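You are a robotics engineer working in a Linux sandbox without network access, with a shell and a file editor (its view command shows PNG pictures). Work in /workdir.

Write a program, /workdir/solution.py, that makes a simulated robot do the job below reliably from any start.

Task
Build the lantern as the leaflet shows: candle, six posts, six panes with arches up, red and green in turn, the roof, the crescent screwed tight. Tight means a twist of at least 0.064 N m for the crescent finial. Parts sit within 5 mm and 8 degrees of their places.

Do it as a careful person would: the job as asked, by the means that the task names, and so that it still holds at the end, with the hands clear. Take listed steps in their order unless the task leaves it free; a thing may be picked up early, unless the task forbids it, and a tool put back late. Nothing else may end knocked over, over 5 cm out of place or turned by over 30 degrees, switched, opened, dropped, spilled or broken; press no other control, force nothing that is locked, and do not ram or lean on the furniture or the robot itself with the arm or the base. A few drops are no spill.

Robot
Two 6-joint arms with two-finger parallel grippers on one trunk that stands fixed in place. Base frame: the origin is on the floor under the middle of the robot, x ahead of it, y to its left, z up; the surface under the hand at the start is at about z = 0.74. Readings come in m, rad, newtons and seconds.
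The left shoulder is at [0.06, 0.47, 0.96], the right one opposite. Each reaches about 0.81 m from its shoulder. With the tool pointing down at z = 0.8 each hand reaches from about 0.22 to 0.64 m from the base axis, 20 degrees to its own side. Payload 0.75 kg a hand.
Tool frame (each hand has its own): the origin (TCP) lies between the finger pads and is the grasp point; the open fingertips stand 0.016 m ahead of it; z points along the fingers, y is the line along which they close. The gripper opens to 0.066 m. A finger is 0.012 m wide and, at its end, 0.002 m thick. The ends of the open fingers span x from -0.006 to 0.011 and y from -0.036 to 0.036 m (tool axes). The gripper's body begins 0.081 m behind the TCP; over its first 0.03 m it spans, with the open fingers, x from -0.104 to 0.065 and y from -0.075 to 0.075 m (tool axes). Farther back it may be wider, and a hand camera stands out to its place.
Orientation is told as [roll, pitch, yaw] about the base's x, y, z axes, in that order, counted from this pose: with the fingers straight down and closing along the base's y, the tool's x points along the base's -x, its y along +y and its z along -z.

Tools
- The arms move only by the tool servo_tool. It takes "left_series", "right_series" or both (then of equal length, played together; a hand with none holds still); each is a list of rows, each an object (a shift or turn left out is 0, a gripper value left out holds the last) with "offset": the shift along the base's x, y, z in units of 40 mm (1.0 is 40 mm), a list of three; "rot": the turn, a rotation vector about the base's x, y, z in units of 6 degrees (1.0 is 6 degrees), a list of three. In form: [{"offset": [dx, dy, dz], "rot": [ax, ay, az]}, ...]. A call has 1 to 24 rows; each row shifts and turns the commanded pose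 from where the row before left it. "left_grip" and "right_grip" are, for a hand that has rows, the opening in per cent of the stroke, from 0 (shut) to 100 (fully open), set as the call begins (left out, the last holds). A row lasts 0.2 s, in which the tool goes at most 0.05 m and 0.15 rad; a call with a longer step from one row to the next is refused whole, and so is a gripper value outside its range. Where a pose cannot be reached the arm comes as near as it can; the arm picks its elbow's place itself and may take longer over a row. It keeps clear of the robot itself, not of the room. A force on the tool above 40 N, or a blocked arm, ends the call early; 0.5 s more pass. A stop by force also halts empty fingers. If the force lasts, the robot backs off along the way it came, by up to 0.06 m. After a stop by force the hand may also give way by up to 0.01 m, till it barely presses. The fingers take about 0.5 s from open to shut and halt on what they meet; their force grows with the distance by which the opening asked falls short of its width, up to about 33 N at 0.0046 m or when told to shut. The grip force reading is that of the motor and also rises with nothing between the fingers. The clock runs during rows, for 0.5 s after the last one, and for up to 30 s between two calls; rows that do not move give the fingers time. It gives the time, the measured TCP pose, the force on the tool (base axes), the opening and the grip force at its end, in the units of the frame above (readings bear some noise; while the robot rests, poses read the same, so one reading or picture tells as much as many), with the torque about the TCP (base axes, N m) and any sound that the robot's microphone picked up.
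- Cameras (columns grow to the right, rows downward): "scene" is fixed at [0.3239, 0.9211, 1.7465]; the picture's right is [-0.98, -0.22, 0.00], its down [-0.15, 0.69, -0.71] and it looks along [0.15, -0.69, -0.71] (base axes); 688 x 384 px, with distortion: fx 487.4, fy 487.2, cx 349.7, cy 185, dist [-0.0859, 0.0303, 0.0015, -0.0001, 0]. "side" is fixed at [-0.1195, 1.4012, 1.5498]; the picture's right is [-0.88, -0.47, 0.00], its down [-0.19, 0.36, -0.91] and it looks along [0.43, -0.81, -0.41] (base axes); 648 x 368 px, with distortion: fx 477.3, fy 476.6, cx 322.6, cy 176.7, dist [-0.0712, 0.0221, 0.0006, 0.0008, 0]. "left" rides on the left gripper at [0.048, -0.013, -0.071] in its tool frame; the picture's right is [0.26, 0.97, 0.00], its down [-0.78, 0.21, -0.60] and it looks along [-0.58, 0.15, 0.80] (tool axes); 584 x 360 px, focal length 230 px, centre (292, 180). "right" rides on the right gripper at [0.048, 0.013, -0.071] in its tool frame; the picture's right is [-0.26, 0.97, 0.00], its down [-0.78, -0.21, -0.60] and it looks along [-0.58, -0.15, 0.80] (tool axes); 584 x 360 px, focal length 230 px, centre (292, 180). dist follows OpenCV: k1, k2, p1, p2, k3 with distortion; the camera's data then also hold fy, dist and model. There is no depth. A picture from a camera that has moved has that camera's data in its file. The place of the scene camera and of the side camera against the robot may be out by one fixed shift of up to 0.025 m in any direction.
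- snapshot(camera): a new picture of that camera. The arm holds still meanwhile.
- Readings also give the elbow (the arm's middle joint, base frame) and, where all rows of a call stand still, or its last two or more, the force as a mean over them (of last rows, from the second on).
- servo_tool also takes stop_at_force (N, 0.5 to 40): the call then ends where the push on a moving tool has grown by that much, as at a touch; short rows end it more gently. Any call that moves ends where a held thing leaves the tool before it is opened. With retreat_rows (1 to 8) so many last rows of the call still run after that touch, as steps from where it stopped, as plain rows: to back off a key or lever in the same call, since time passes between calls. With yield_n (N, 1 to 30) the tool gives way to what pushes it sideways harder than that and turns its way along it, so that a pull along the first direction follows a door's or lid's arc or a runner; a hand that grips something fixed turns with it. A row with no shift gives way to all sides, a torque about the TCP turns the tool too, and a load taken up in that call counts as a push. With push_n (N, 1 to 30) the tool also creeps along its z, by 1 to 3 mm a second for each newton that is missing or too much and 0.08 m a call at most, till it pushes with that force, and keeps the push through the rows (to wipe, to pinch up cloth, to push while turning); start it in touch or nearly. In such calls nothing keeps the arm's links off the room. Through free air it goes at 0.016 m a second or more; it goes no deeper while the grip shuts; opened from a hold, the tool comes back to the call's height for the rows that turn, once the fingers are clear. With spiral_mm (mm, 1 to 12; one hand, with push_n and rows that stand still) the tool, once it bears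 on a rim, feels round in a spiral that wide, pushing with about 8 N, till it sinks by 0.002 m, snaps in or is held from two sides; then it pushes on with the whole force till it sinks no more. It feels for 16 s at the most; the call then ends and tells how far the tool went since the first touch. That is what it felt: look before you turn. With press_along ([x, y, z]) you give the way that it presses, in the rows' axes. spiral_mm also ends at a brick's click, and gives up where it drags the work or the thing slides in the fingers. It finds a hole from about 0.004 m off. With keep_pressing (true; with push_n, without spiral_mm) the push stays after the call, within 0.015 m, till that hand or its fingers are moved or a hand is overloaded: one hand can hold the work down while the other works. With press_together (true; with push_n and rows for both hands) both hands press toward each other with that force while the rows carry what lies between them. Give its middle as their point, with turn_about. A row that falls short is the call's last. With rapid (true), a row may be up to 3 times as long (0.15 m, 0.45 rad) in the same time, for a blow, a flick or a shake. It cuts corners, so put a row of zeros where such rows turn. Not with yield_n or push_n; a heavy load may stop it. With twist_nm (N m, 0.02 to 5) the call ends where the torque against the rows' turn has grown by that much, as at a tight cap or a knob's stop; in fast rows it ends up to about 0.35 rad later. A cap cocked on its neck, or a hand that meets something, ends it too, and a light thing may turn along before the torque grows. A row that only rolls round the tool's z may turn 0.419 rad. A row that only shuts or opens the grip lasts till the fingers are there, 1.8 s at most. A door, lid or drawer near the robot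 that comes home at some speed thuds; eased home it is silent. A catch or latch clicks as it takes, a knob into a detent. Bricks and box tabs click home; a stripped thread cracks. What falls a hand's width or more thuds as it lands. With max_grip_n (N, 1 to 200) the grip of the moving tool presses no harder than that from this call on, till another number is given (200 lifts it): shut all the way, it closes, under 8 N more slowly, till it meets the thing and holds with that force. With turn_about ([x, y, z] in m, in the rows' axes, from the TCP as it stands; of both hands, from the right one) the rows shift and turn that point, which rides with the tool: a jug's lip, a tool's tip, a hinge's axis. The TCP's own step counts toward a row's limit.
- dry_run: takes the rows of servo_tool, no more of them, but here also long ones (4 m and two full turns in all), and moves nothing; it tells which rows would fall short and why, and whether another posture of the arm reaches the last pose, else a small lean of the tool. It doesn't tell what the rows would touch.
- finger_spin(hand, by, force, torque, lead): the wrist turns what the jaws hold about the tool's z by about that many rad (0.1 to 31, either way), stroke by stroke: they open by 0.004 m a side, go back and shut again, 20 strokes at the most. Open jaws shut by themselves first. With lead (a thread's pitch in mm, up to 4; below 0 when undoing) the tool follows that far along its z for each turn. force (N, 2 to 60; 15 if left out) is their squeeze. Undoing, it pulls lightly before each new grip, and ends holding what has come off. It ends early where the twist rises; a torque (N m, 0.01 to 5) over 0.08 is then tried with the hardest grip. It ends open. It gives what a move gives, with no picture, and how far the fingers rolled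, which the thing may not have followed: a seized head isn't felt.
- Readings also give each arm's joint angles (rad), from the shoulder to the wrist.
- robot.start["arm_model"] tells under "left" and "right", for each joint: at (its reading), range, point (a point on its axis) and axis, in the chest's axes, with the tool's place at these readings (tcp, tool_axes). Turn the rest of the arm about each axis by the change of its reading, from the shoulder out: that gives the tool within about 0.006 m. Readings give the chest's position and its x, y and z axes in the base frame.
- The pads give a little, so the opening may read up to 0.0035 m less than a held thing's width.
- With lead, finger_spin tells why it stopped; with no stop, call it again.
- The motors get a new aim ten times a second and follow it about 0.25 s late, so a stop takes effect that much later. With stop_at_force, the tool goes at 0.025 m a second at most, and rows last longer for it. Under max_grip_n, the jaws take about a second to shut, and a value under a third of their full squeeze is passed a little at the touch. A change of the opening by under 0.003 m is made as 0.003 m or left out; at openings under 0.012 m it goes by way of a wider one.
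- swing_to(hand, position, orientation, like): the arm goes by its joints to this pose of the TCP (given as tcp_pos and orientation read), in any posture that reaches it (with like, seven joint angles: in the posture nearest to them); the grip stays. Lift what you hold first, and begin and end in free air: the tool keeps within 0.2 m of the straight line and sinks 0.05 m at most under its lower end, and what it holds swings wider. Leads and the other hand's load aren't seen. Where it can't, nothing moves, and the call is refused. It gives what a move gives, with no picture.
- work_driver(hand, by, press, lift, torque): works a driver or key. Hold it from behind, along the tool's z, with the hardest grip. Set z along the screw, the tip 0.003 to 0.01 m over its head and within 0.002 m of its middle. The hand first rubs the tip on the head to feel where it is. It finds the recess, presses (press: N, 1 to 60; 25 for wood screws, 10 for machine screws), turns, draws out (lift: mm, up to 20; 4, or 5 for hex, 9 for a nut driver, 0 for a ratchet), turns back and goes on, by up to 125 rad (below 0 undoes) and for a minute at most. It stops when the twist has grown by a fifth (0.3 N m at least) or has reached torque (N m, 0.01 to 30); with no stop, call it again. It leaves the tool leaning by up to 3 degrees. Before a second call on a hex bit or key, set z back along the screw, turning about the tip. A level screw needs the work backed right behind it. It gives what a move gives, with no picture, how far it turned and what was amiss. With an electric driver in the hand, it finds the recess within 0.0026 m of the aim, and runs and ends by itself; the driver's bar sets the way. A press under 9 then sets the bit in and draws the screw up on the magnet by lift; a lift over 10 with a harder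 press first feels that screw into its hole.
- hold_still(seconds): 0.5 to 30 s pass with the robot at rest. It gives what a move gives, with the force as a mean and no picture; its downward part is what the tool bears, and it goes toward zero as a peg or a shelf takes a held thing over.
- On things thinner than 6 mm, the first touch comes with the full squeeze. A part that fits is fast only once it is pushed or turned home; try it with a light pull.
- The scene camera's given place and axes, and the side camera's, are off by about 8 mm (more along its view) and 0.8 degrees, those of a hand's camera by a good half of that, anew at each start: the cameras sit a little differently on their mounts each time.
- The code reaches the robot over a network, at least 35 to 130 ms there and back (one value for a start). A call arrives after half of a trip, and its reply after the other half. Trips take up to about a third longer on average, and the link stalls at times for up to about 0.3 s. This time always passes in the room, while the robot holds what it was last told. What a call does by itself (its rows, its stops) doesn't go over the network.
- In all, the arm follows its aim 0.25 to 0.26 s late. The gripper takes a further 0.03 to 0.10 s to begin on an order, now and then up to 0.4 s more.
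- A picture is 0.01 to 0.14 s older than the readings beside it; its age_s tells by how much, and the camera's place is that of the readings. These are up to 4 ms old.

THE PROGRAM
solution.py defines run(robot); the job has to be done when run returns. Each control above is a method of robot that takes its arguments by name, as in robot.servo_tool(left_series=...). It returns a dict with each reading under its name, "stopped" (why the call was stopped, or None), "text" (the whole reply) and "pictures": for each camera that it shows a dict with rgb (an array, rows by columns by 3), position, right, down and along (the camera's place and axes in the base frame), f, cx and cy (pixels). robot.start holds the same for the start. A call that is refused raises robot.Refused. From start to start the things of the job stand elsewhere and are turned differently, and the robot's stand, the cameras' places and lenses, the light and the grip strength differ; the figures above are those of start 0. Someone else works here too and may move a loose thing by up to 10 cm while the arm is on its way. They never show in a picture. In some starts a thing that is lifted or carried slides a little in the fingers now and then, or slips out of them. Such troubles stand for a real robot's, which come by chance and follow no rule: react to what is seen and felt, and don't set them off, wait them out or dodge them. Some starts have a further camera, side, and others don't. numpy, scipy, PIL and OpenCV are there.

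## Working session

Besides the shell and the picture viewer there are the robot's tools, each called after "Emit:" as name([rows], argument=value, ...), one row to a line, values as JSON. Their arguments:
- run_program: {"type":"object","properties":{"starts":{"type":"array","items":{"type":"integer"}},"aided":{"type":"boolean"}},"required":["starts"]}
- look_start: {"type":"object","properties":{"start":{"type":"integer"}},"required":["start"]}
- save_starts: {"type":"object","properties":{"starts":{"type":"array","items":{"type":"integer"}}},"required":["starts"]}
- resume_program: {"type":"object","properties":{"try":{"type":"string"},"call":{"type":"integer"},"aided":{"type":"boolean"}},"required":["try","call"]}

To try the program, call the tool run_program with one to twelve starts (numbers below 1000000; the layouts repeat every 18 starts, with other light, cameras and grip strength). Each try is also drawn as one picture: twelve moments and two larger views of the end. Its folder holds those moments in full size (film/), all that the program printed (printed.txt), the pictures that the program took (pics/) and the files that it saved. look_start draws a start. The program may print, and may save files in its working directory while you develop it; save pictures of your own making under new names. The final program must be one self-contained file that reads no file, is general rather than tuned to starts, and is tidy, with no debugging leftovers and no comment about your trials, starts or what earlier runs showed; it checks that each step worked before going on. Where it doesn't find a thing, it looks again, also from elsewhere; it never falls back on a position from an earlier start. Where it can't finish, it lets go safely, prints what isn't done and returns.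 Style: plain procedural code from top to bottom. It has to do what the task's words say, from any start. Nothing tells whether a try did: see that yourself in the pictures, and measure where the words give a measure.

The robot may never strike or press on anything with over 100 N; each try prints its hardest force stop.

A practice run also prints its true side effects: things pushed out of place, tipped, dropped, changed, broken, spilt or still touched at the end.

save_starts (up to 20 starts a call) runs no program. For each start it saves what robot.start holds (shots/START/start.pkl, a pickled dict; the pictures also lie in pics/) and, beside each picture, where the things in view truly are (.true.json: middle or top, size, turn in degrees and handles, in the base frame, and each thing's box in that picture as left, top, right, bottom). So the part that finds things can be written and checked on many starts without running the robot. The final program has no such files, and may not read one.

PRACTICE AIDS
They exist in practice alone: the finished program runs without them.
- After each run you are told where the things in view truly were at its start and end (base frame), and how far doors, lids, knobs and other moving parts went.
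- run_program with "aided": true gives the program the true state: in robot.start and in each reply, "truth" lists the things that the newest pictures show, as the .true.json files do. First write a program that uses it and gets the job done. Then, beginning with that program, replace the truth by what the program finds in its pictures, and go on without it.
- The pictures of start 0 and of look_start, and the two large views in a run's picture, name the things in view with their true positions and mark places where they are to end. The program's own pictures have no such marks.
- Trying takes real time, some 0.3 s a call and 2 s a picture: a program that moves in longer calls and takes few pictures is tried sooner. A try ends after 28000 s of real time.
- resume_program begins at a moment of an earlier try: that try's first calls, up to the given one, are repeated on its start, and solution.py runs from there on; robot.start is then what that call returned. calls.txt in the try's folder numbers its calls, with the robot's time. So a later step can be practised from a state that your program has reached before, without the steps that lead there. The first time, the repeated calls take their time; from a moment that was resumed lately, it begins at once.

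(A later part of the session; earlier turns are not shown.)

```bash
cd /workdir; ls; wc -l src/* dev/*; cat src/10_geometry.py src/20_shapes.py
```

```text
dev
pics
runs
shots
solution.py
src
start0
tmp
    126 src/10_geometry.py
    281 src/20_shapes.py
    171 src/30_belief.py
    198 src/40_vision.py
    148 src/50_motion.py
    129 src/55_paths.py
     70 src/60_views.py
    119 src/65_grips.py
    105 src/70_handling.py
      0 dev/__pycache__
      4 dev/build.py
     19 dev/e1.py
     16 dev/e2.py
     17 dev/e3.py
     21 dev/e4.py
      9 dev/e5.py
     15 dev/e6.py
     22 dev/e7.py
     53 dev/ex.py
     73 dev/exh.py
     72 dev/hooks.py
     26 dev/kin.py
      1 dev/lenses.pkl
     34 dev/lib.py
     16 dev/plot.py
     38 dev/replay.py
      5 dev/setd.py
     39 dev/shape.py
     30 dev/shapefit.py
     14 dev/sheet.py
     14 dev/show.py
      9 dev/t1.py
     19 dev/t10.py
      7 dev/t11.py
     18 dev/t12.py
     10 dev/t13.py
     12 dev/t14.py
     18 dev/t15.py
     11 dev/t16.py
     25 dev/t17.py
      4 dev/t18.py
      4 dev/t19.py
     16 dev/t2.py
      9 dev/t20.py
      5 dev/t3.py
     13 dev/t4.py
     28 dev/t5.py
      6 dev/t6.py
     14 dev/t7.py
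     16 dev/t8.py
      1 dev/tail.py
    211 dev/vis.py
      5 dev/zoom.py
   2346 total
"""Builds the lantern: candle, six posts, six panes, the roof and the crescent.

The hand cameras fit edge models of the parts to their pictures. One Kalman filter takes these
fits and keeps the poses of all parts together with the errors of the arms' own readings.
Every step is planned from that belief, looked at before it is done and checked afterwards.
Lengths are in metres and angles in radians; a pose is a 4 x 4 matrix.
"""
from functools import lru_cache
from itertools import islice
from types import SimpleNamespace

import cv2
import numpy as np
from scipy.spatial.transform import Rotation

# ---------------------------------------------------------------- poses

X, Y, Z = np.eye(3)


def turn(vector):
    return cv2.Rodrigues(np.asarray(vector, float))[0]


def turn_vector(matrix):
    return Rotation.from_matrix(matrix).as_rotvec()


def pose(place=(0, 0, 0), axes=np.eye(3)):
    result = np.eye(4)
    result[:3, 3] = place
    result[:3, :3] = axes
    return result


def shift(x=0.0, y=0.0, z=0.0):
    return pose((x, y, z))


def spin(axis, angle):
    return pose(axes=turn(axis * angle))


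def inverse(frame):
    return pose(-frame[:3, :3].T @ frame[:3, 3], frame[:3, :3].T)


def apply(frame, points):
    return points @ frame[:3, :3].T + frame[:3, 3]


def from_step(step):
    """The pose of a step: three shifts and a rotation vector."""
    return pose(step[:3], turn(step[3:]))


def to_step(frame):
    return np.r_[frame[:3, 3], turn_vector(frame[:3, :3])]


def adjoint(frame):
    """Turns small steps in the frame's own axes into steps in its parent's axes."""
    result = np.zeros((6, 6))
    result[:3, :3] = result[3:, 3:] = frame[:3, :3]
    result[:3, 3:] = np.cross(frame[:3, 3], frame[:3, :3].T).T
    return result


def length(vectors):
    return np.linalg.norm(vectors, axis=-1)


def unit(vectors):
    return vectors / np.maximum(length(vectors), 1e-12)[..., None]


def heading(vector):
    return np.arctan2(vector[1], vector[0])


def wrap(angle, period=2 * np.pi):
    return (angle + period / 2) % period - period / 2


# ---------------------------------------------------------------- arm kinematics

HANDS = ("left", "right")
SIDE = {"left": 1, "right": -1}
OTHER = {"left": "right", "right": "left"}
SHOULDER = {hand: np.array([0.06, 0.47 * SIDE[hand], 0.96]) for hand in HANDS}
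LINKS = np.array([[0, 0, 0], [0, 0, 0], [0.06, 0, 0.3], [0, 0, 0.2], [0, 0, 0.1], [0, 0, 0]])
JOINT_AXES = np.array([Z, Y, Y, Z, Y, Z])
UPPER_ARM, FOREARM, WRIST_TO_TCP = np.hypot(0.06, 0.3), 0.3, 0.1997


def arm_chain(hand, joints):
    """The tool's pose, and a point on each joint's axis with that axis."""
    place, axes, points, directions = SHOULDER[hand], np.eye(3), [], []
    for link, axis, angle in zip(LINKS, JOINT_AXES, joints):
        place = place + axes @ link
        points.append(place)
        directions.append(axes @ axis)
        axes = axes @ turn(axis * angle)
    return pose(place + WRIST_TO_TCP * axes[:, 2], axes), np.array(points), np.array(directions)


def arm_joints(hand, tool):
    """The joint angles for a tool pose, elbow up; out of reach, those of the stretched arm."""
    wrist = tool[:3, 3] - WRIST_TO_TCP * tool[:3, 2] - SHOULDER[hand]
    crank = np.arctan2(0.06, 0.3)
    bend = np.arccos(np.clip((wrist @ wrist - UPPER_ARM ** 2 - FOREARM ** 2) / (2 * UPPER_ARM * FOREARM), -1, 1))
    shoulder = (np.arctan2(length(wrist[:2]), wrist[2]) - crank
                - np.arctan2(FOREARM * np.sin(bend), UPPER_ARM + FOREARM * np.cos(bend)))
    rest = (turn(Z * heading(wrist)) @ turn(Y * (shoulder + bend + crank))).T @ tool[:3, :3]
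    return np.array([heading(wrist), shoulder, bend + crank, heading(rest[:, 2]),
                     np.arccos(np.clip(rest[2, 2], -1, 1)), np.arctan2(rest[2, 1], -rest[2, 0])])


def camera_mount(hand):
    """The hand camera as drawn, in the tool's frame."""
    side = SIDE[hand]
    along = unit(np.array([-0.5769, 0.1528 * side, 0.8024]))
    down = unit(np.cross(along, [0.256 * side, 0.9666, 0]))
    return pose((0.048, -0.0127 * side, -0.071), np.c_[np.cross(down, along), down, along])


# ---------------------------------------------------------------- shapes of the things
# A shape has edge points to match, round walls whose outline depends on the viewpoint,
# and convex solids that hide what lies behind them.

POST_RADIUS, POST_LENGTH = 0.006, 0.115
PANE_WIDTH, PANE_THICKNESS, PANE_HEIGHT = 0.047, 0.003, 0.112
SOCKET_CIRCLE, BASE_FLOOR, SOCKET_TOP, SLOT_TOP = 0.068, 0.012, 0.0316, 0.0255
SLOT_CIRCLE = SOCKET_CIRCLE * np.cos(np.pi / 6)
RACK_FLOOR = 0.008
D = dict(b0=.094, b1=.0045, b2=.089, b3=.0075, ro=.0096, ri=.006, zi=.031, g=.0016, t=.003, L=.023, r1=.020, r2=.0222, hr=.0172,
         R0=.0845, H0=0.0164, R1=0.070, R2=0.064, H2=0.0323, R3=0.046, H3=0.0485, R4=0.016, H4=0.0605, Rk=0.0126, Hk=0.078, Rs=0.003, Hs=0.088,
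         cr=.0187, ch=.05, ci=.0146, fr=.003, pb=.0037, pr=.006, pt=.003, pw=.047,
         ax=.05, ay=.08, cu=.010, cz=.026, cq=.007, kx=.0947, ky=.075, kl=.025, kw=.004, kz=.024,
         n0=.0128, n1=.013, n5=.0117, n3=.019, n4=.0034, mr=.0171, mz=.0393, mi=.0127, mo=.0058, mx=0, mt=.0015, nh=.003)

# What a thing's colour adds to the background's, as a direction in red, green and blue.
CONTRAST = {"brass": (0.6, 0.4, -1.0), "white": (0.8, 0.4, -0.2), "wax": (0, 0, 0), "black": (-0.5, -0.5, -0.5),
            "red": (0.5, -0.4, -0.7), "green": (-0.3, 0.3, -0.8)}
DARKER = (-1.0, -1.0, -1.0)


def new_shape(colour):
    return SimpleNamespace(colour=colour, edges=[], rounds=[], solids=[])


def corners(radius, z, count=6, centre=(0, 0)):
    angles = np.arange(count) * 2 * np.pi / count
    return np.c_[centre[0] + radius * np.cos(angles), centre[1] + radius * np.sin(angles), np.full(count, z)]


def rectangle(x0, x1, y0, y1, z):
    return np.array([[x0, y0, z], [x1, y0, z], [x1, y1, z], [x0, y1, z]])


def add_points(shape, points, along, contrast=(0, 0, 0), normal=Z):
    """Adds edge points; contrast is the change of colour toward their left, seen from the normal's side."""
    along = np.broadcast_to(along, points.shape)
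    shape.edges.append(np.c_[points, along, np.cross(normal, along), np.broadcast_to(contrast, points.shape)])


def add_edge(shape, start, end, spacing=0.005, **look):
    count = max(1, round(length(end - start) / spacing))
    add_points(shape, start + np.outer((np.arange(count) + 0.5) / count, end - start), unit(end - start), **look)


def add_outline(shape, outline, spacing=0.005, **look):
    for start, end in zip(outline, np.roll(outline, -1, axis=0)):
        add_edge(shape, start, end, spacing, **look)


def add_circle(shape, radius, z, count=20, centre=(0, 0), **look):
    add_points(shape, corners(radius, z, count, centre), np.cross(Z, corners(1, 0, count)), **look)


def add_solid(shape, lower, upper):
    """Adds the convex solid between two outlines that run anticlockwise as seen from the upper one."""
    up = np.cross(lower[1] - lower[0], lower[2] - lower[1])
    normals = unit(np.vstack([np.cross(np.roll(lower, -1, axis=0) - lower, upper - lower), up, -up]))
    planes = np.c_[normals, -(normals * np.vstack([lower, upper[0], lower[0]])).sum(1)]
    shape.solids.append((planes, np.vstack([lower, upper])))


def add_block(shape, lower, upper, spacing=0.005):
    """Adds a solid with all its edges."""
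    add_solid(shape, lower, upper)
    add_outline(shape, lower, spacing)
    add_outline(shape, upper, spacing)
    for start, end in zip(lower, upper):
        add_edge(shape, start, end, spacing)


def add_round(shape, radius, z0, z1, centre=(0, 0), top_radius=None, spacing=0.004):
    """Adds an upright cylinder or cone."""
    top_radius = top_radius or radius
    count = max(2, round((z1 - z0) / spacing))
    for part in (np.arange(count) + 0.5) / count:
        shape.rounds.append((*centre, z0 + part * (z1 - z0), radius + part * (top_radius - radius),
                             (top_radius - radius) / (z1 - z0)))
    add_solid(shape, corners(radius, z0, 12, centre), corners(top_radius, z1, 12, centre))


def finish(shape):
    """Packs a shape into arrays, with a cloud of surface points and a sphere round it all."""
    shape.edges = np.vstack(shape.edges or [np.zeros((0, 12))])
    shape.rounds = np.array(shape.rounds).reshape(-1, 5)
    most = max(len(planes) for planes, _ in shape.solids)
    shape.planes = np.array([np.resize(planes, (most, 4)) for planes, _ in shape.solids], np.float32)
    cloud = []
    for _, ends in shape.solids:
        lower, upper = np.split(ends, 2)
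        for start, end in zip(np.vstack([lower, lower, upper]), np.vstack([upper, np.roll(lower, 1, 0), np.roll(upper, 1, 0)])):
            cloud.append(np.linspace(start, end, 1 + int(np.ceil(length(end - start) / 0.006))))
    cloud = np.vstack(cloud)
    shape.cloud = cloud[np.unique(np.round(cloud / 0.003), axis=0, return_index=True)[1]]
    shape.vertices = np.vstack([ends for _, ends in shape.solids])
    shape.centre = (cloud.min(0) + cloud.max(0)) / 2
    shape.radius = length(cloud - shape.centre).max()
    return shape


def socket_pose(index):
    return spin(Z, index * np.pi / 3) @ shift(SOCKET_CIRCLE, 0, BASE_FLOOR)


def slot_pose(index):
    """Where a pane stands in the base: its x runs along the slot, its y across."""
    return spin(Z, (index + 0.5) * np.pi / 3) @ shift(SLOT_CIRCLE, 0, BASE_FLOOR) @ spin(Z, np.pi / 2)


def base_shape():
    shape = new_shape("brass")
    levels = [corners(*level) for level in ((D['b0'], 0), (D['b0'], D['b1']), (D['b2'], D['b3']), (D['b2'], BASE_FLOOR))]
    for level in levels:
        add_outline(shape, level, 0.007)
    for lower, upper in zip(levels, levels[1:]):
        add_solid(shape, lower, upper)
    for index in range(6):
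        centre = socket_pose(index)[:2, 3]
        add_round(shape, D['ro'], BASE_FLOOR, D['zi'], centre, spacing=0.005)
        add_circle(shape, D['ro'], SOCKET_TOP, 16, centre)
        add_circle(shape, D['ri'], D['zi'], 16, centre, contrast=DARKER)
        for wall in (slot_pose(index), slot_pose(index) @ spin(Z, np.pi)):
            lower, upper = (apply(wall, rectangle(-D['L'], D['L'], D['g'], D['g'] + D['t'], z)) for z in (0, SLOT_TOP - BASE_FLOOR))
            add_solid(shape, lower, upper)
            add_edge(shape, upper[1], upper[0], 0.007, contrast=DARKER)
            add_edge(shape, upper[2], upper[3], 0.007)
            add_edge(shape, lower[2], lower[3], 0.007)
    add_solid(shape, corners(D['r2'], BASE_FLOOR, 12), corners(D['r2'], D['hr'], 12))
    add_circle(shape, D['r1'], D['hr'], 28)
    add_circle(shape, D['r2'], D['hr'], 28)
    return finish(shape)


def post_shape():
    shape = new_shape("brass")
    add_round(shape, D['pr'], 0, POST_LENGTH)
    add_circle(shape, D['pr'] - 0.0003, 0.0003, 16)
    add_circle(shape, D['pr'] - 0.0003, POST_LENGTH - 0.0003, 24)
    return finish(shape)


def pane_shape(colour):
    shape = new_shape(colour)
    x, y = D['pw'] / 2, D['pt'] / 2
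    add_block(shape, rectangle(-x, x, -y, y, 0), rectangle(-x, x, -y, y, PANE_HEIGHT), 0.004)
    inside_border = {"red": (0.0, -1.0, 0.0), "green": (-1.0, 0.0, 0.0)}[colour]
    field = rectangle(D['pb'] - x, x - D['pb'], D['pb'], PANE_HEIGHT - D['pb'], y)
    for face in (spin(X, np.pi / 2), spin(Z, np.pi) @ spin(X, np.pi / 2)):
        add_outline(shape, apply(face, field), contrast=inside_border, normal=face[:3, 2])
    return finish(shape)


def candle_shape():
    shape = new_shape("wax")
    add_round(shape, D['cr'], 0, D['ch'])
    add_circle(shape, D['cr'], 0, 32)
    add_circle(shape, D['cr'], D['ch'], 32)
    add_circle(shape, D['ci'], D['ch'], 24)
    add_solid(shape, corners(D['fr'], D['ch']), corners(D['fr'] / 2, 0.066))
    return finish(shape)


def roof_shape():
    shape = new_shape("brass")
    add_block(shape, corners(D['R0'], 0), corners(D['R0'], D['H0']))
    tiers = [corners(*tier) for tier in ((D['R1'], D['H0']), (D['R2'], D['H2']), (D['R3'], D['H3']), (D['R4'], D['H4']))]
    for lower, upper in zip(tiers, tiers[1:]):
        add_solid(shape, lower, upper)
        add_outline(shape, lower)
        for start, end in zip(lower, upper):
            add_edge(shape, start, end)
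    add_round(shape, D['Rk'], D['H4'], D['Hk'], spacing=0.002)
    add_circle(shape, D['Rk'], D['Hk'], 28)
    add_circle(shape, D['Rk'], D['H4'], 20)
    add_round(shape, D['Rs'], D['Hk'], D['Hs'], spacing=0.002)
    add_circle(shape, D['Rs'], D['Hs'], 10)
    return finish(shape)


def finial_shape():
    """The nut's hole is at the origin; the crescent lies in the plane y = 0."""
    shape = new_shape("brass")
    add_round(shape, D['n0'], 0, D['n1'], spacing=0.002)
    add_circle(shape, D['n0'], 0, 32)
    add_circle(shape, D['nh'], 0, 12, contrast=DARKER)
    add_circle(shape, D['n0'], D['n1'], 32)
    add_round(shape, D['n5'], D['n1'], D['n3'], top_radius=D['n4'], spacing=0.002)
    add_round(shape, D['n4'], D['n3'], D['mz'] - D['mr'], spacing=0.002)
    centre, hollow = Z * D['mz'], X * D['mx'] + Z * (D['mz'] + D['mo'])
    apart = length(hollow - centre)
    horn = np.arccos((D['mi'] ** 2 - D['mr'] ** 2 - apart ** 2) / (2 * apart * D['mr'])) - 0.05
    angles = np.arctan2(-D['mx'], D['mo']) + np.linspace(-horn, horn, 13)
    outer = centre + D['mr'] * np.c_[np.sin(angles), 0 * angles, -np.cos(angles)]
    inner = hollow + D['mi'] * unit(outer - hollow)
    for index in range(12):
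        piece = np.array([outer[index], outer[index + 1], inner[index + 1], inner[index]])
        add_solid(shape, piece + Y * D['mt'], piece - Y * D['mt'])
        for face in (piece + Y * D['mt'], piece - Y * D['mt']):
            add_edge(shape, face[0], face[1], 0.003)
            add_edge(shape, face[2], face[3], 0.003)
    return finish(shape)


POST_PLACES = [shift(x, y, RACK_FLOOR) for x in (-0.03, 0.03) for y in (-0.06, 0, 0.06)]
PANE_PLACES = [shift(x, y, RACK_FLOOR) @ spin(Z, np.pi / 2) for y in (-0.0425, 0.0425) for x in (-0.075, 0, 0.075)]


def post_rack_shape():
    shape = new_shape("white")
    add_block(shape, *(rectangle(-D['ax'], D['ax'], -D['ay'], D['ay'], z) for z in (0, RACK_FLOOR)))
    for place in POST_PLACES:
        add_round(shape, D['cu'], RACK_FLOOR, D['cz'], place[:2, 3], spacing=0.01)
        add_circle(shape, D['cu'], D['cz'], 10, place[:2, 3])
    return finish(shape)


def pane_rack_shape():
    shape = new_shape("white")
    add_block(shape, *(rectangle(-D['kx'], D['kx'], -D['ky'], D['ky'], z) for z in (0, RACK_FLOOR)))
    for place in PANE_PLACES:
        lower, upper = (apply(place, rectangle(-D['kl'], D['kl'], -D['kw'], D['kw'], z)) for z in (0, D['kz'] - RACK_FLOOR))
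        add_solid(shape, lower, upper)
        add_outline(shape, upper, 0.01)
    return finish(shape)


def add_box(shape, x0, x1, y0, y1, z0, z1):
    add_solid(shape, rectangle(x0, x1, y0, y1, z0), rectangle(x0, x1, y0, y1, z1))


@lru_cache(maxsize=None)
def fingers_shape(opening):
    """Both fingers in the tool's frame."""
    shape = new_shape("black")
    for side in (1, -1):
        root, tip, knuckle, carriage = (
            ((outline + Y * opening / 2) * (1, side, 1))[::side]
            for outline in (rectangle(-0.0248, 0.0215, 0.0058, 0.031, -0.05), rectangle(-0.0015, 0.0088, 0, 0.0002, 0.0159),
                            rectangle(-0.024, 0.03, 0.005, 0.033, -0.047), rectangle(-0.028, 0.038, 0.002, 0.036, -0.082)))
        add_solid(shape, root, tip)
        add_solid(shape, carriage, knuckle)
        add_edge(shape, tip[0], tip[1], 0.001)
        for start, end in zip(root, tip):
            if start[0] > 0 or abs(start[1]) < opening / 2 + 0.01:
                add_edge(shape, 0.6 * start + 0.4 * end, end, 0.002)
    return finish(shape)


def palm_shape():
    """The gripper behind its fingers: rail, camera, the housing opposite, and wrist."""
    shape = new_shape("black")
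    add_box(shape, -0.034, 0.036, -0.076, 0.076, -0.12, -0.081)
    add_box(shape, 0.036, 0.068, -0.026, 0.026, -0.095, -0.066)
    add_box(shape, -0.118, -0.034, -0.028, 0.028, -0.15, -0.081)
    add_box(shape, -0.036, 0.036, -0.036, 0.036, -0.23, -0.12)
    return finish(shape)


def limb_shape():
    shape = new_shape("black")
    add_box(shape, -0.035, 0.035, -0.035, 0.035, -0.03, 0.33)
    return finish(shape)


def stand_shape():
    """The beam that carries both arms."""
    shape = new_shape("black")
    add_box(shape, 0.05, 0.215, -0.62, 0.62, 0.78, 0.835)
    return finish(shape)


def all_shapes():
    return {"base": base_shape(), "post": post_shape(), "red pane": pane_shape("red"), "green pane": pane_shape("green"),
            "candle": candle_shape(), "roof": roof_shape(), "crescent": finial_shape(),
            "post rack": post_rack_shape(), "pane rack": pane_rack_shape(), "palm": palm_shape(), "limb": limb_shape(),
            "stand": stand_shape()}


SHAPES = all_shapes()

wc: dev/__pycache__: Is a directory
```

```bash
cd /workdir; cat src/30_belief.py src/40_vision.py
```

```text
# ---------------------------------------------------------------- the belief
# Frames form a tree: mat and hands at the root, cameras on the hands, parts on the mat, in a
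# hand or on the base. Each has six uncertain numbers; each arm has six joint offsets more.

FRAMES = {}
ARMS = {}
BELIEF = SimpleNamespace()
WOBBLE = np.array([0.0004] * 3 + [0.0025] * 3)  # what joint offsets leave unexplained of a hand's pose


def spread(along, around):
    return np.r_[np.broadcast_to(along, 3), np.broadcast_to(around, 3)]


def new_slot(sigmas):
    size = len(BELIEF.cov)
    BELIEF.cov = np.pad(BELIEF.cov, (0, 6))
    BELIEF.cov[size:, size:] = np.diag(np.square(sigmas))
    return slice(size, size + 6)


def add_frame(name, parent, local, sigmas, kind=None):
    FRAMES[name] = SimpleNamespace(parent=parent, local=local, slot=new_slot(sigmas), kind=kind)


def reset_belief():
    FRAMES.clear()
    BELIEF.cov = np.zeros((0, 0))
    BELIEF.random = np.random.default_rng(0)
    add_frame("mat", None, shift(0.45, 0, 0.752), spread((0, 0, 0.004), (0.002, 0.002, 0)))
    for hand in HANDS:
        ARMS[hand] = SimpleNamespace(offsets=np.zeros(6), slot=new_slot(np.full(6, 0.035)), joints=None, opening=0.066)
        add_frame(hand + " stand", None, np.eye(4), spread(0.001, 0))
        add_frame(hand, hand + " stand", np.eye(4), WOBBLE)
        add_frame(hand + " camera", hand, camera_mount(hand), spread((0.004, 0.004, 0.008), 0.008))


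def locate(name):
    """A frame's pose in the base frame, and how that pose moves with the belief's numbers."""
    if name is None:
        return np.eye(4), np.zeros((6, len(BELIEF.cov)))
    frame = FRAMES[name]
    world, slopes = locate(frame.parent)
    if name in ARMS:
        tool, points, axes = arm_chain(name, ARMS[name].joints + ARMS[name].offsets)
        slopes[:, ARMS[name].slot] = np.c_[np.cross(points, axes), axes].T
        world = world @ tool
    world = world @ frame.local
    slopes[:, frame.slot] = adjoint(world)
    return world, slopes


def where(name):
    return locate(name)[0]


def relate(name, origin):
    """A frame's pose in another frame, and how it moves, in its own axes, with the belief's numbers."""
    (world, slopes), (origin_world, origin_slopes) = locate(name), locate(origin)
    return inverse(origin_world) @ world, adjoint(inverse(world)) @ (slopes - origin_slopes)


def doubt(name, origin):
    """The covariance of a frame's pose against another frame."""
    slopes = relate(name, origin)[1]
    return slopes @ BELIEF.cov @ slopes.T


def learn(name, origin, weight, pull):
    """Kalman update with a measured step of a frame against another: its weight matrix and weight times step."""
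    slopes = relate(name, origin)[1]
    shared = BELIEF.cov @ slopes.T
    gain = shared @ np.linalg.inv(np.eye(6) + weight @ slopes @ shared)
    change = gain @ pull
    cov = BELIEF.cov - gain @ weight @ shared.T
    BELIEF.cov = (cov + cov.T) / 2 + np.diag(np.square(0.04 * change))  # a large step is not quite linear
    for frame in FRAMES.values():
        frame.local = frame.local @ from_step(change[frame.slot])
    for arm in ARMS.values():
        arm.offsets = arm.offsets + change[arm.slot]


def assume(name, origin, local, sigmas):
    """Takes it as known, to within sigmas, that a frame has this pose in another."""
    weight = np.diag(1 / np.square(sigmas))
    learn(name, origin, weight, weight @ to_step(inverse(relate(name, origin)[0]) @ local))


def loosen(name, sigmas):
    """Allows for a thing having moved by about so much along and round its own axes."""
    slot = FRAMES[name].slot
    BELIEF.cov[slot, slot] += np.diag(np.square(sigmas))


def slack(name, size):
    """The covariance of a thing having moved by about this size, in the ways that its support allows."""
    frame, shape = FRAMES[name], shape_of(name)
    if frame.parent in HANDS:
        pivot, sigmas = inverse(frame.local), (1, 0.3, 1, 4, 15, 4)
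    elif frame.parent == "mat":
        pivot = inverse(frame.local) @ pose(apply(frame.local, shape.centre))
        sigmas = (1, 1, 0.05, 0.5, 0.5, 0.6 / shape.radius)
    else:
        pivot, sigmas = np.eye(4), (0.3, 0.3, 0.5, 8, 8, 4)
    root = adjoint(pivot) * sigmas * size
    return root @ root.T


def slacken(name, size):
    slot = FRAMES[name].slot
    BELIEF.cov[slot, slot] += slack(name, size)


def put(name, parent, local, sigmas):
    """Forgets what was known of a frame and gives it a new pose."""
    frame = FRAMES[name]
    frame.parent, frame.local = parent, local
    BELIEF.cov[frame.slot] = BELIEF.cov[:, frame.slot] = 0
    loosen(name, sigmas)


def attach(name, parent):
    """From now on the frame rides with another parent."""
    frame = FRAMES[name]
    frame.local, slopes = relate(name, parent)
    frame.parent = parent
    BELIEF.cov[frame.slot] = slopes @ BELIEF.cov
    BELIEF.cov[:, frame.slot] = BELIEF.cov @ slopes.T


def note_joints(hand, joints):
    """Takes a new reading of an arm; the farther it has moved, the less holds of its last wobble."""
    arm, frame = ARMS[hand], FRAMES[hand]
    if arm.joints is not None:
        kept = np.exp(-np.abs(joints - arm.joints) @ (2.5, 2.5, 1.5, 1, 1, 0.5))
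        frame.local = from_step(kept * to_step(frame.local))
        BELIEF.cov[frame.slot] *= kept
        BELIEF.cov[:, frame.slot] *= kept
        loosen(hand, WOBBLE * np.sqrt(1 - kept ** 2))
    arm.joints = joints


def things():
    """The names of the things whose place is known."""
    return [name for name, frame in FRAMES.items() if frame.kind and frame.parent]


def rides_on(name, ancestor):
    parent = FRAMES[name].parent
    return parent is not None and (parent == ancestor or rides_on(parent, ancestor))


def held_by(hand):
    return next((name for name in things() if FRAMES[name].parent == hand), None)


def shape_of(name):
    return fingers_shape(round(ARMS[name].opening, 4)) if name in ARMS else SHAPES[FRAMES[name].kind]


def arm_parts(hand, joints, opening):
    """An arm's shapes with their poses, fingers first, for these readings."""
    tool, points, axes = arm_chain(hand, joints + ARMS[hand].offsets)
    tool = FRAMES[hand + " stand"].local @ tool @ FRAMES[hand].local
    parts = [(fingers_shape(round(opening, 4)), tool), (SHAPES["palm"], tool)]
    for start, end in ((points[2], points[4]), (points[1], points[2])):
        along = unit(end - start)
        parts.append((SHAPES["limb"], pose(start, np.c_[np.cross(axes[1], along), axes[1], along])))
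    return parts


# ---------------------------------------------------------------- fitting shapes to pictures

PICTURE_NOISE = np.array([0.00015] * 3 + [0.0008] * 3)  # of a camera's pose, anew in each picture
GOOD_FIT = 0.5
FIT_FLOOR = np.diag(np.square(spread(0.0001, 0.001)))  # a shape is no truer than this


def new_shot(hand, picture):
    shot = SimpleNamespace(hand=hand, camera=hand + " camera", focal=picture["f"], rgb=picture["rgb"],
                           centre=np.array([picture["cx"], picture["cy"]]) - 0.5,
                           size=np.array(picture["rgb"].shape[1::-1]))
    shot.image = cv2.GaussianBlur(np.sqrt(shot.rgb.astype(np.float32) / 255), (0, 0), 0.5)
    return shot


def project(shot, points):
    return shot.focal * points[..., :2] / np.maximum(points[..., 2:], 1e-3) + shot.centre


def in_picture(shot, points, border=4):
    pixels = project(shot, points)
    return (points[..., 2] > 0.02) & ((pixels > border) & (pixels < shot.size - 1 - border)).all(-1)


def hidden(shape, points, eye, margin):
    """Which points lie behind the shape's solids, grown by the margin; all in the shape's frame."""
    result = np.zeros(len(points), bool)
    rays = unit(points - eye)
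    near = length(np.cross(shape.centre - eye, rays)) < shape.radius + 2 * abs(margin)
    if near.any():
        planes = shape.planes.transpose(1, 0, 2)
        at_point = planes[..., :3] @ points[near].T.astype(np.float32) + (planes[..., 3:] - np.float32(margin))
        closing = (planes[..., :3] @ eye + planes[..., 3] - margin).astype(np.float32)[..., None] - at_point
        crossing = -at_point / np.where(closing == 0, np.float32(1e-9), closing)
        enter, leave = np.where(closing < 0, crossing, 0).max(0), np.where(closing >= 0, crossing, 1).min(0)
        result[near] = (np.maximum(enter, 0) < np.minimum(leave, 1)).any(0)
    return result


def edges_from(shape, eye):
    """A shape's edge points together with the outlines of its round walls as seen from the eye."""
    centres, radii, slopes = shape.rounds[:, :3], shape.rounds[:, 3], shape.rounds[:, 4]
    toward = eye - centres
    cosine = (radii + slopes * toward[:, 2]) / np.maximum(length(toward[:, :2]), 1e-6)
    rows = [shape.edges]
    for side in (-1, 1):
        angle = heading(toward.T) + side * np.arccos(np.clip(cosine, -1, 1))
        outward = np.c_[np.cos(angle), np.sin(angle), 0 * angle]
        outline = np.c_[centres + radii[:, None] * outward, unit(Z + slopes[:, None] * outward), np.zeros((len(angle), 6))]
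        rows.append(outline[np.abs(cosine) < 0.95])
    return np.vstack(rows)


def scenery(hand, name):
    """What may hide a thing from a hand's camera, but for that hand: each shape with its pose and a margin."""
    other = OTHER[hand]
    return ([(shape, frame, 0.001) for shape, frame in arm_parts(other, ARMS[other].joints, ARMS[other].opening)]
            + [(shape_of(thing), where(thing), 0.0006) for thing in things() if thing != name])


def obstacles(shot, name):
    """All that may hide a thing in a shot, in the camera's frame."""
    camera = inverse(where(shot.camera))
    fingers = [] if name == shot.hand else [(shape_of(shot.hand), where(shot.hand), 0.0006)]
    return [(shape, camera @ frame, margin) for shape, frame, margin in fingers + scenery(shot.hand, name)]


def unhidden(points, blockers):
    """Which points, given in the camera's frame, no blocker hides."""
    free = np.ones(len(points), bool)
    for shape, frame, margin in blockers:
        back = inverse(frame)
        free[free] = ~hidden(shape, apply(back, points[free]), back[:3, 3], margin)
    return free


def visible_edges(shot, shape, seen, blockers):
    """The edge points in view with the shape at a pose in the camera's frame, and how each should look."""
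    back = inverse(seen)
    eye = back[:3, 3]
    rows = edges_from(shape, eye)
    rows = rows[in_picture(shot, apply(seen, rows[:, :3])) & (length(np.cross(rows[:, 3:6], unit(rows[:, :3] - eye))) > 0.25)]
    rows = rows[~hidden(shape, rows[:, :3], eye, -0.00025)]
    rows = rows[unhidden(apply(seen, rows[:, :3]), blockers)]
    points, near = rows[:, :3], apply(seen, rows[:, :3])
    pixels = project(shot, near)
    normals = unit(project(shot, apply(seen, points + 1e-4 * rows[:, 3:6])) - pixels)[:, ::-1] * (-1, 1)
    aside = np.c_[normals, 0 * normals[:, 0]] * near[:, 2:] * 1.2 / shot.focal
    ahead, behind = (hidden(shape, apply(back, 3 * (near + side * aside)), eye, 0) for side in (1, -1))
    inward = ahead.astype(int) - behind
    marked = rows[:, 9:].any(1)
    leftward = np.sign(((project(shot, apply(seen, points + 1e-4 * rows[:, 6:9])) - pixels) * normals).sum(1))
    contrast = np.where(marked[:, None], leftward[:, None] * rows[:, 9:], np.outer(inward, CONTRAST[shape.colour]))
    push = np.c_[normals, -(normals * near[:, :2]).sum(1) / near[:, 2]] * shot.focal / near[:, 2:] @ seen[:3, :3]
    return SimpleNamespace(points=points, pixels=pixels, normals=normals, inward=inward, marked=marked, contrast=contrast,
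                           slopes=np.c_[push, np.cross(points, push)])


def sample(image, pixels):
    flat = pixels.reshape(len(pixels), -1, 2).astype(np.float32)
    values = cv2.remap(image, flat[..., 0], flat[..., 1], cv2.INTER_CUBIC, borderMode=cv2.BORDER_REPLICATE)
    return values.reshape(pixels.shape[:-1] + image.shape[2:])


def edge_peaks(shot, edges, reach):
    """For each edge point, the best colour steps within reach pixels across it: their offsets and worth."""
    offsets = np.arange(-reach - 1, reach + 1.01, 0.5)
    across, along = edges.normals[:, None, None], edges.normals[:, None, None, ::-1] * (-1, 1)
    colours = sample(shot.image, edges.pixels[:, None, None] + offsets[:, None, None] * across
                     + np.array([[-1], [0], [1]]) * along).mean(2)
    steps = colours[:, 2:] - colours[:, :-2]
    agreement = (steps[:, 1:-1] @ edges.contrast[:, :, None])[..., 0]
    worth = np.where(edges.contrast.any(1)[:, None], np.clip(0.25 + 25 * agreement, 0.1, 1.5), 0.5)
    worth = np.where(edges.marked[:, None], np.where(agreement > 0, 1.0, 0.02), worth)
    before, here, after = (length(steps)[:, part] for part in (slice(-2), slice(1, -1), slice(2, None)))
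    worth = np.where((here >= before) & (here > after) & (here > 0.02), worth * np.minimum(here / 0.15, 1), 0)
    places = offsets[2:-2] + 0.25 * np.clip((before - after) / np.minimum(before - 2 * here + after, -1e-9), -1, 1)
    best = np.argsort(-worth, axis=1)[:, :8]
    return np.take_along_axis(places, best, 1), np.take_along_axis(worth, best, 1)


def search_step(slopes, places, worth, cov, reach):
    """An annealed random search for the step, of this covariance, that lays the edge points on peaks."""
    root = np.linalg.cholesky(cov + 1e-14 * np.eye(6))
    _, strengths, directions = np.linalg.svd(slopes @ root / np.sqrt(len(slopes)), full_matrices=False)
    effect = (slopes @ root @ directions.T).astype(np.float32)
    grid = np.arange(-reach, reach + 0.01, 0.25, dtype=np.float32)
    rows = np.arange(len(slopes)) * len(grid)
    tries, width = np.zeros((1, len(strengths))), 1.0
    for blur in (4, 3, 2.2, 1.6, 1.2, 0.9, 0.7):
        if blur > reach / 2:
            continue
        near = np.exp(-0.5 * np.square((grid - places[:, :, None].astype(np.float32)) / blur))
        reward = np.log1p(6 * (worth[:, :, None].astype(np.float32) * near).max(1))
        reward[:, [0, -1]] = 0
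        for _ in range(2):
            jumps = BELIEF.random.normal(size=(400, len(strengths))) * width * BELIEF.random.uniform(0.2, 1, (400, 1))
            tries = np.vstack([tries, tries[BELIEF.random.integers(len(tries), size=400)] + jumps])
            cells = np.clip(((tries.astype(np.float32) @ effect.T + reach) * 4 + 0.5).astype(np.int32), 0, len(grid) - 1)
            scores = reward.ravel()[rows + cells].sum(1) - 1.5 * np.square(tries).sum(1)
            tries = tries[np.argsort(-scores)[:30]]
            width = np.minimum(0.7, 0.8 * blur / np.maximum(strengths, 1e-9))
    return root @ directions.T @ tries[0]


def fit_shape(shot, shape, expected, cov, blockers):
    """Fits a shape near its expected pose in the camera's frame; None if too little of it is in view."""
    prior = np.linalg.inv(cov + 1e-12 * np.eye(6))
    seen, reach = expected, None
    while reach != 3:
        edges = visible_edges(shot, shape, seen, blockers)
        slopes = edges.slopes
        if len(slopes) < 12:
            return None
        scatter = np.sqrt(np.mean(((slopes @ cov) * slopes).sum(1)))
        reach = int(np.clip(2 + 3 * scatter, 5, 24)) if reach is None else 6 if reach > 9 else 3
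        places, worth = edge_peaks(shot, edges, reach)
        so_far, step = to_step(inverse(expected) @ seen), np.zeros(6)
        if reach > 3:
            window = np.linalg.inv(prior + slopes.T @ slopes / len(slopes) / (reach / 2) ** 2)
            step = search_step(slopes, places, worth, window, reach)
        for blur in (1, 1, 0.8, 0.7, 0.7, 0.7):
            likely = worth * np.exp(-0.5 * np.square((places - (slopes @ step)[:, None]) / blur))
            gaps = places[np.arange(len(places)), likely.argmax(1)]
            trust = likely.max(1) / (likely.max(1) + 0.1)
            weight = slopes.T @ (trust[:, None] * slopes)
            step = np.linalg.solve(weight + prior, slopes.T @ (trust * gaps) - prior @ so_far)
        seen = seen @ from_step(step)
    return SimpleNamespace(seen=seen, edges=edges, trust=trust, gaps=gaps - slopes @ step, quality=trust.mean(), weight=weight,
                           pull=slopes.T @ (trust * (gaps + slopes @ so_far)), step=so_far + step,
                           surprise=np.sqrt((so_far + step) @ prior @ (so_far + step)))


def fit_thing(shot, name, moved=0.0):
    """Fits a thing where the belief expects it, allowing for it having moved by about so much."""
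    cov = doubt(name, shot.camera) + FIT_FLOOR + (slack(name, moved) if moved else 0)
    return fit_shape(shot, shape_of(name), relate(name, shot.camera)[0], cov, obstacles(shot, name))


def accept(shot, name, fit):
    floor = np.linalg.inv(np.eye(6) + fit.weight @ FIT_FLOOR)
    learn(name, shot.camera, floor @ fit.weight, floor @ fit.pull)


def merit(fit):
    """A fit's quality, less something for resting on few points or lying far from what was expected."""
    return 0.0 if fit is None else fit.quality - 2 / len(fit.trust) - 0.02 * max(0, fit.surprise - 3) ** 2


def see(shot, name):
    """Corrects the belief by a shot, if the thing shows in it at or near its expected place."""
    fits = [(fit_thing(shot, name, moved), moved) for moved in (0, 0.004)]
    fit, moved = max(fits, key=lambda option: merit(option[0]) - 20 * option[1])
    if merit(fit) < GOOD_FIT:
        return False
    slacken(name, moved)
    accept(shot, name, fit)
    return True
```

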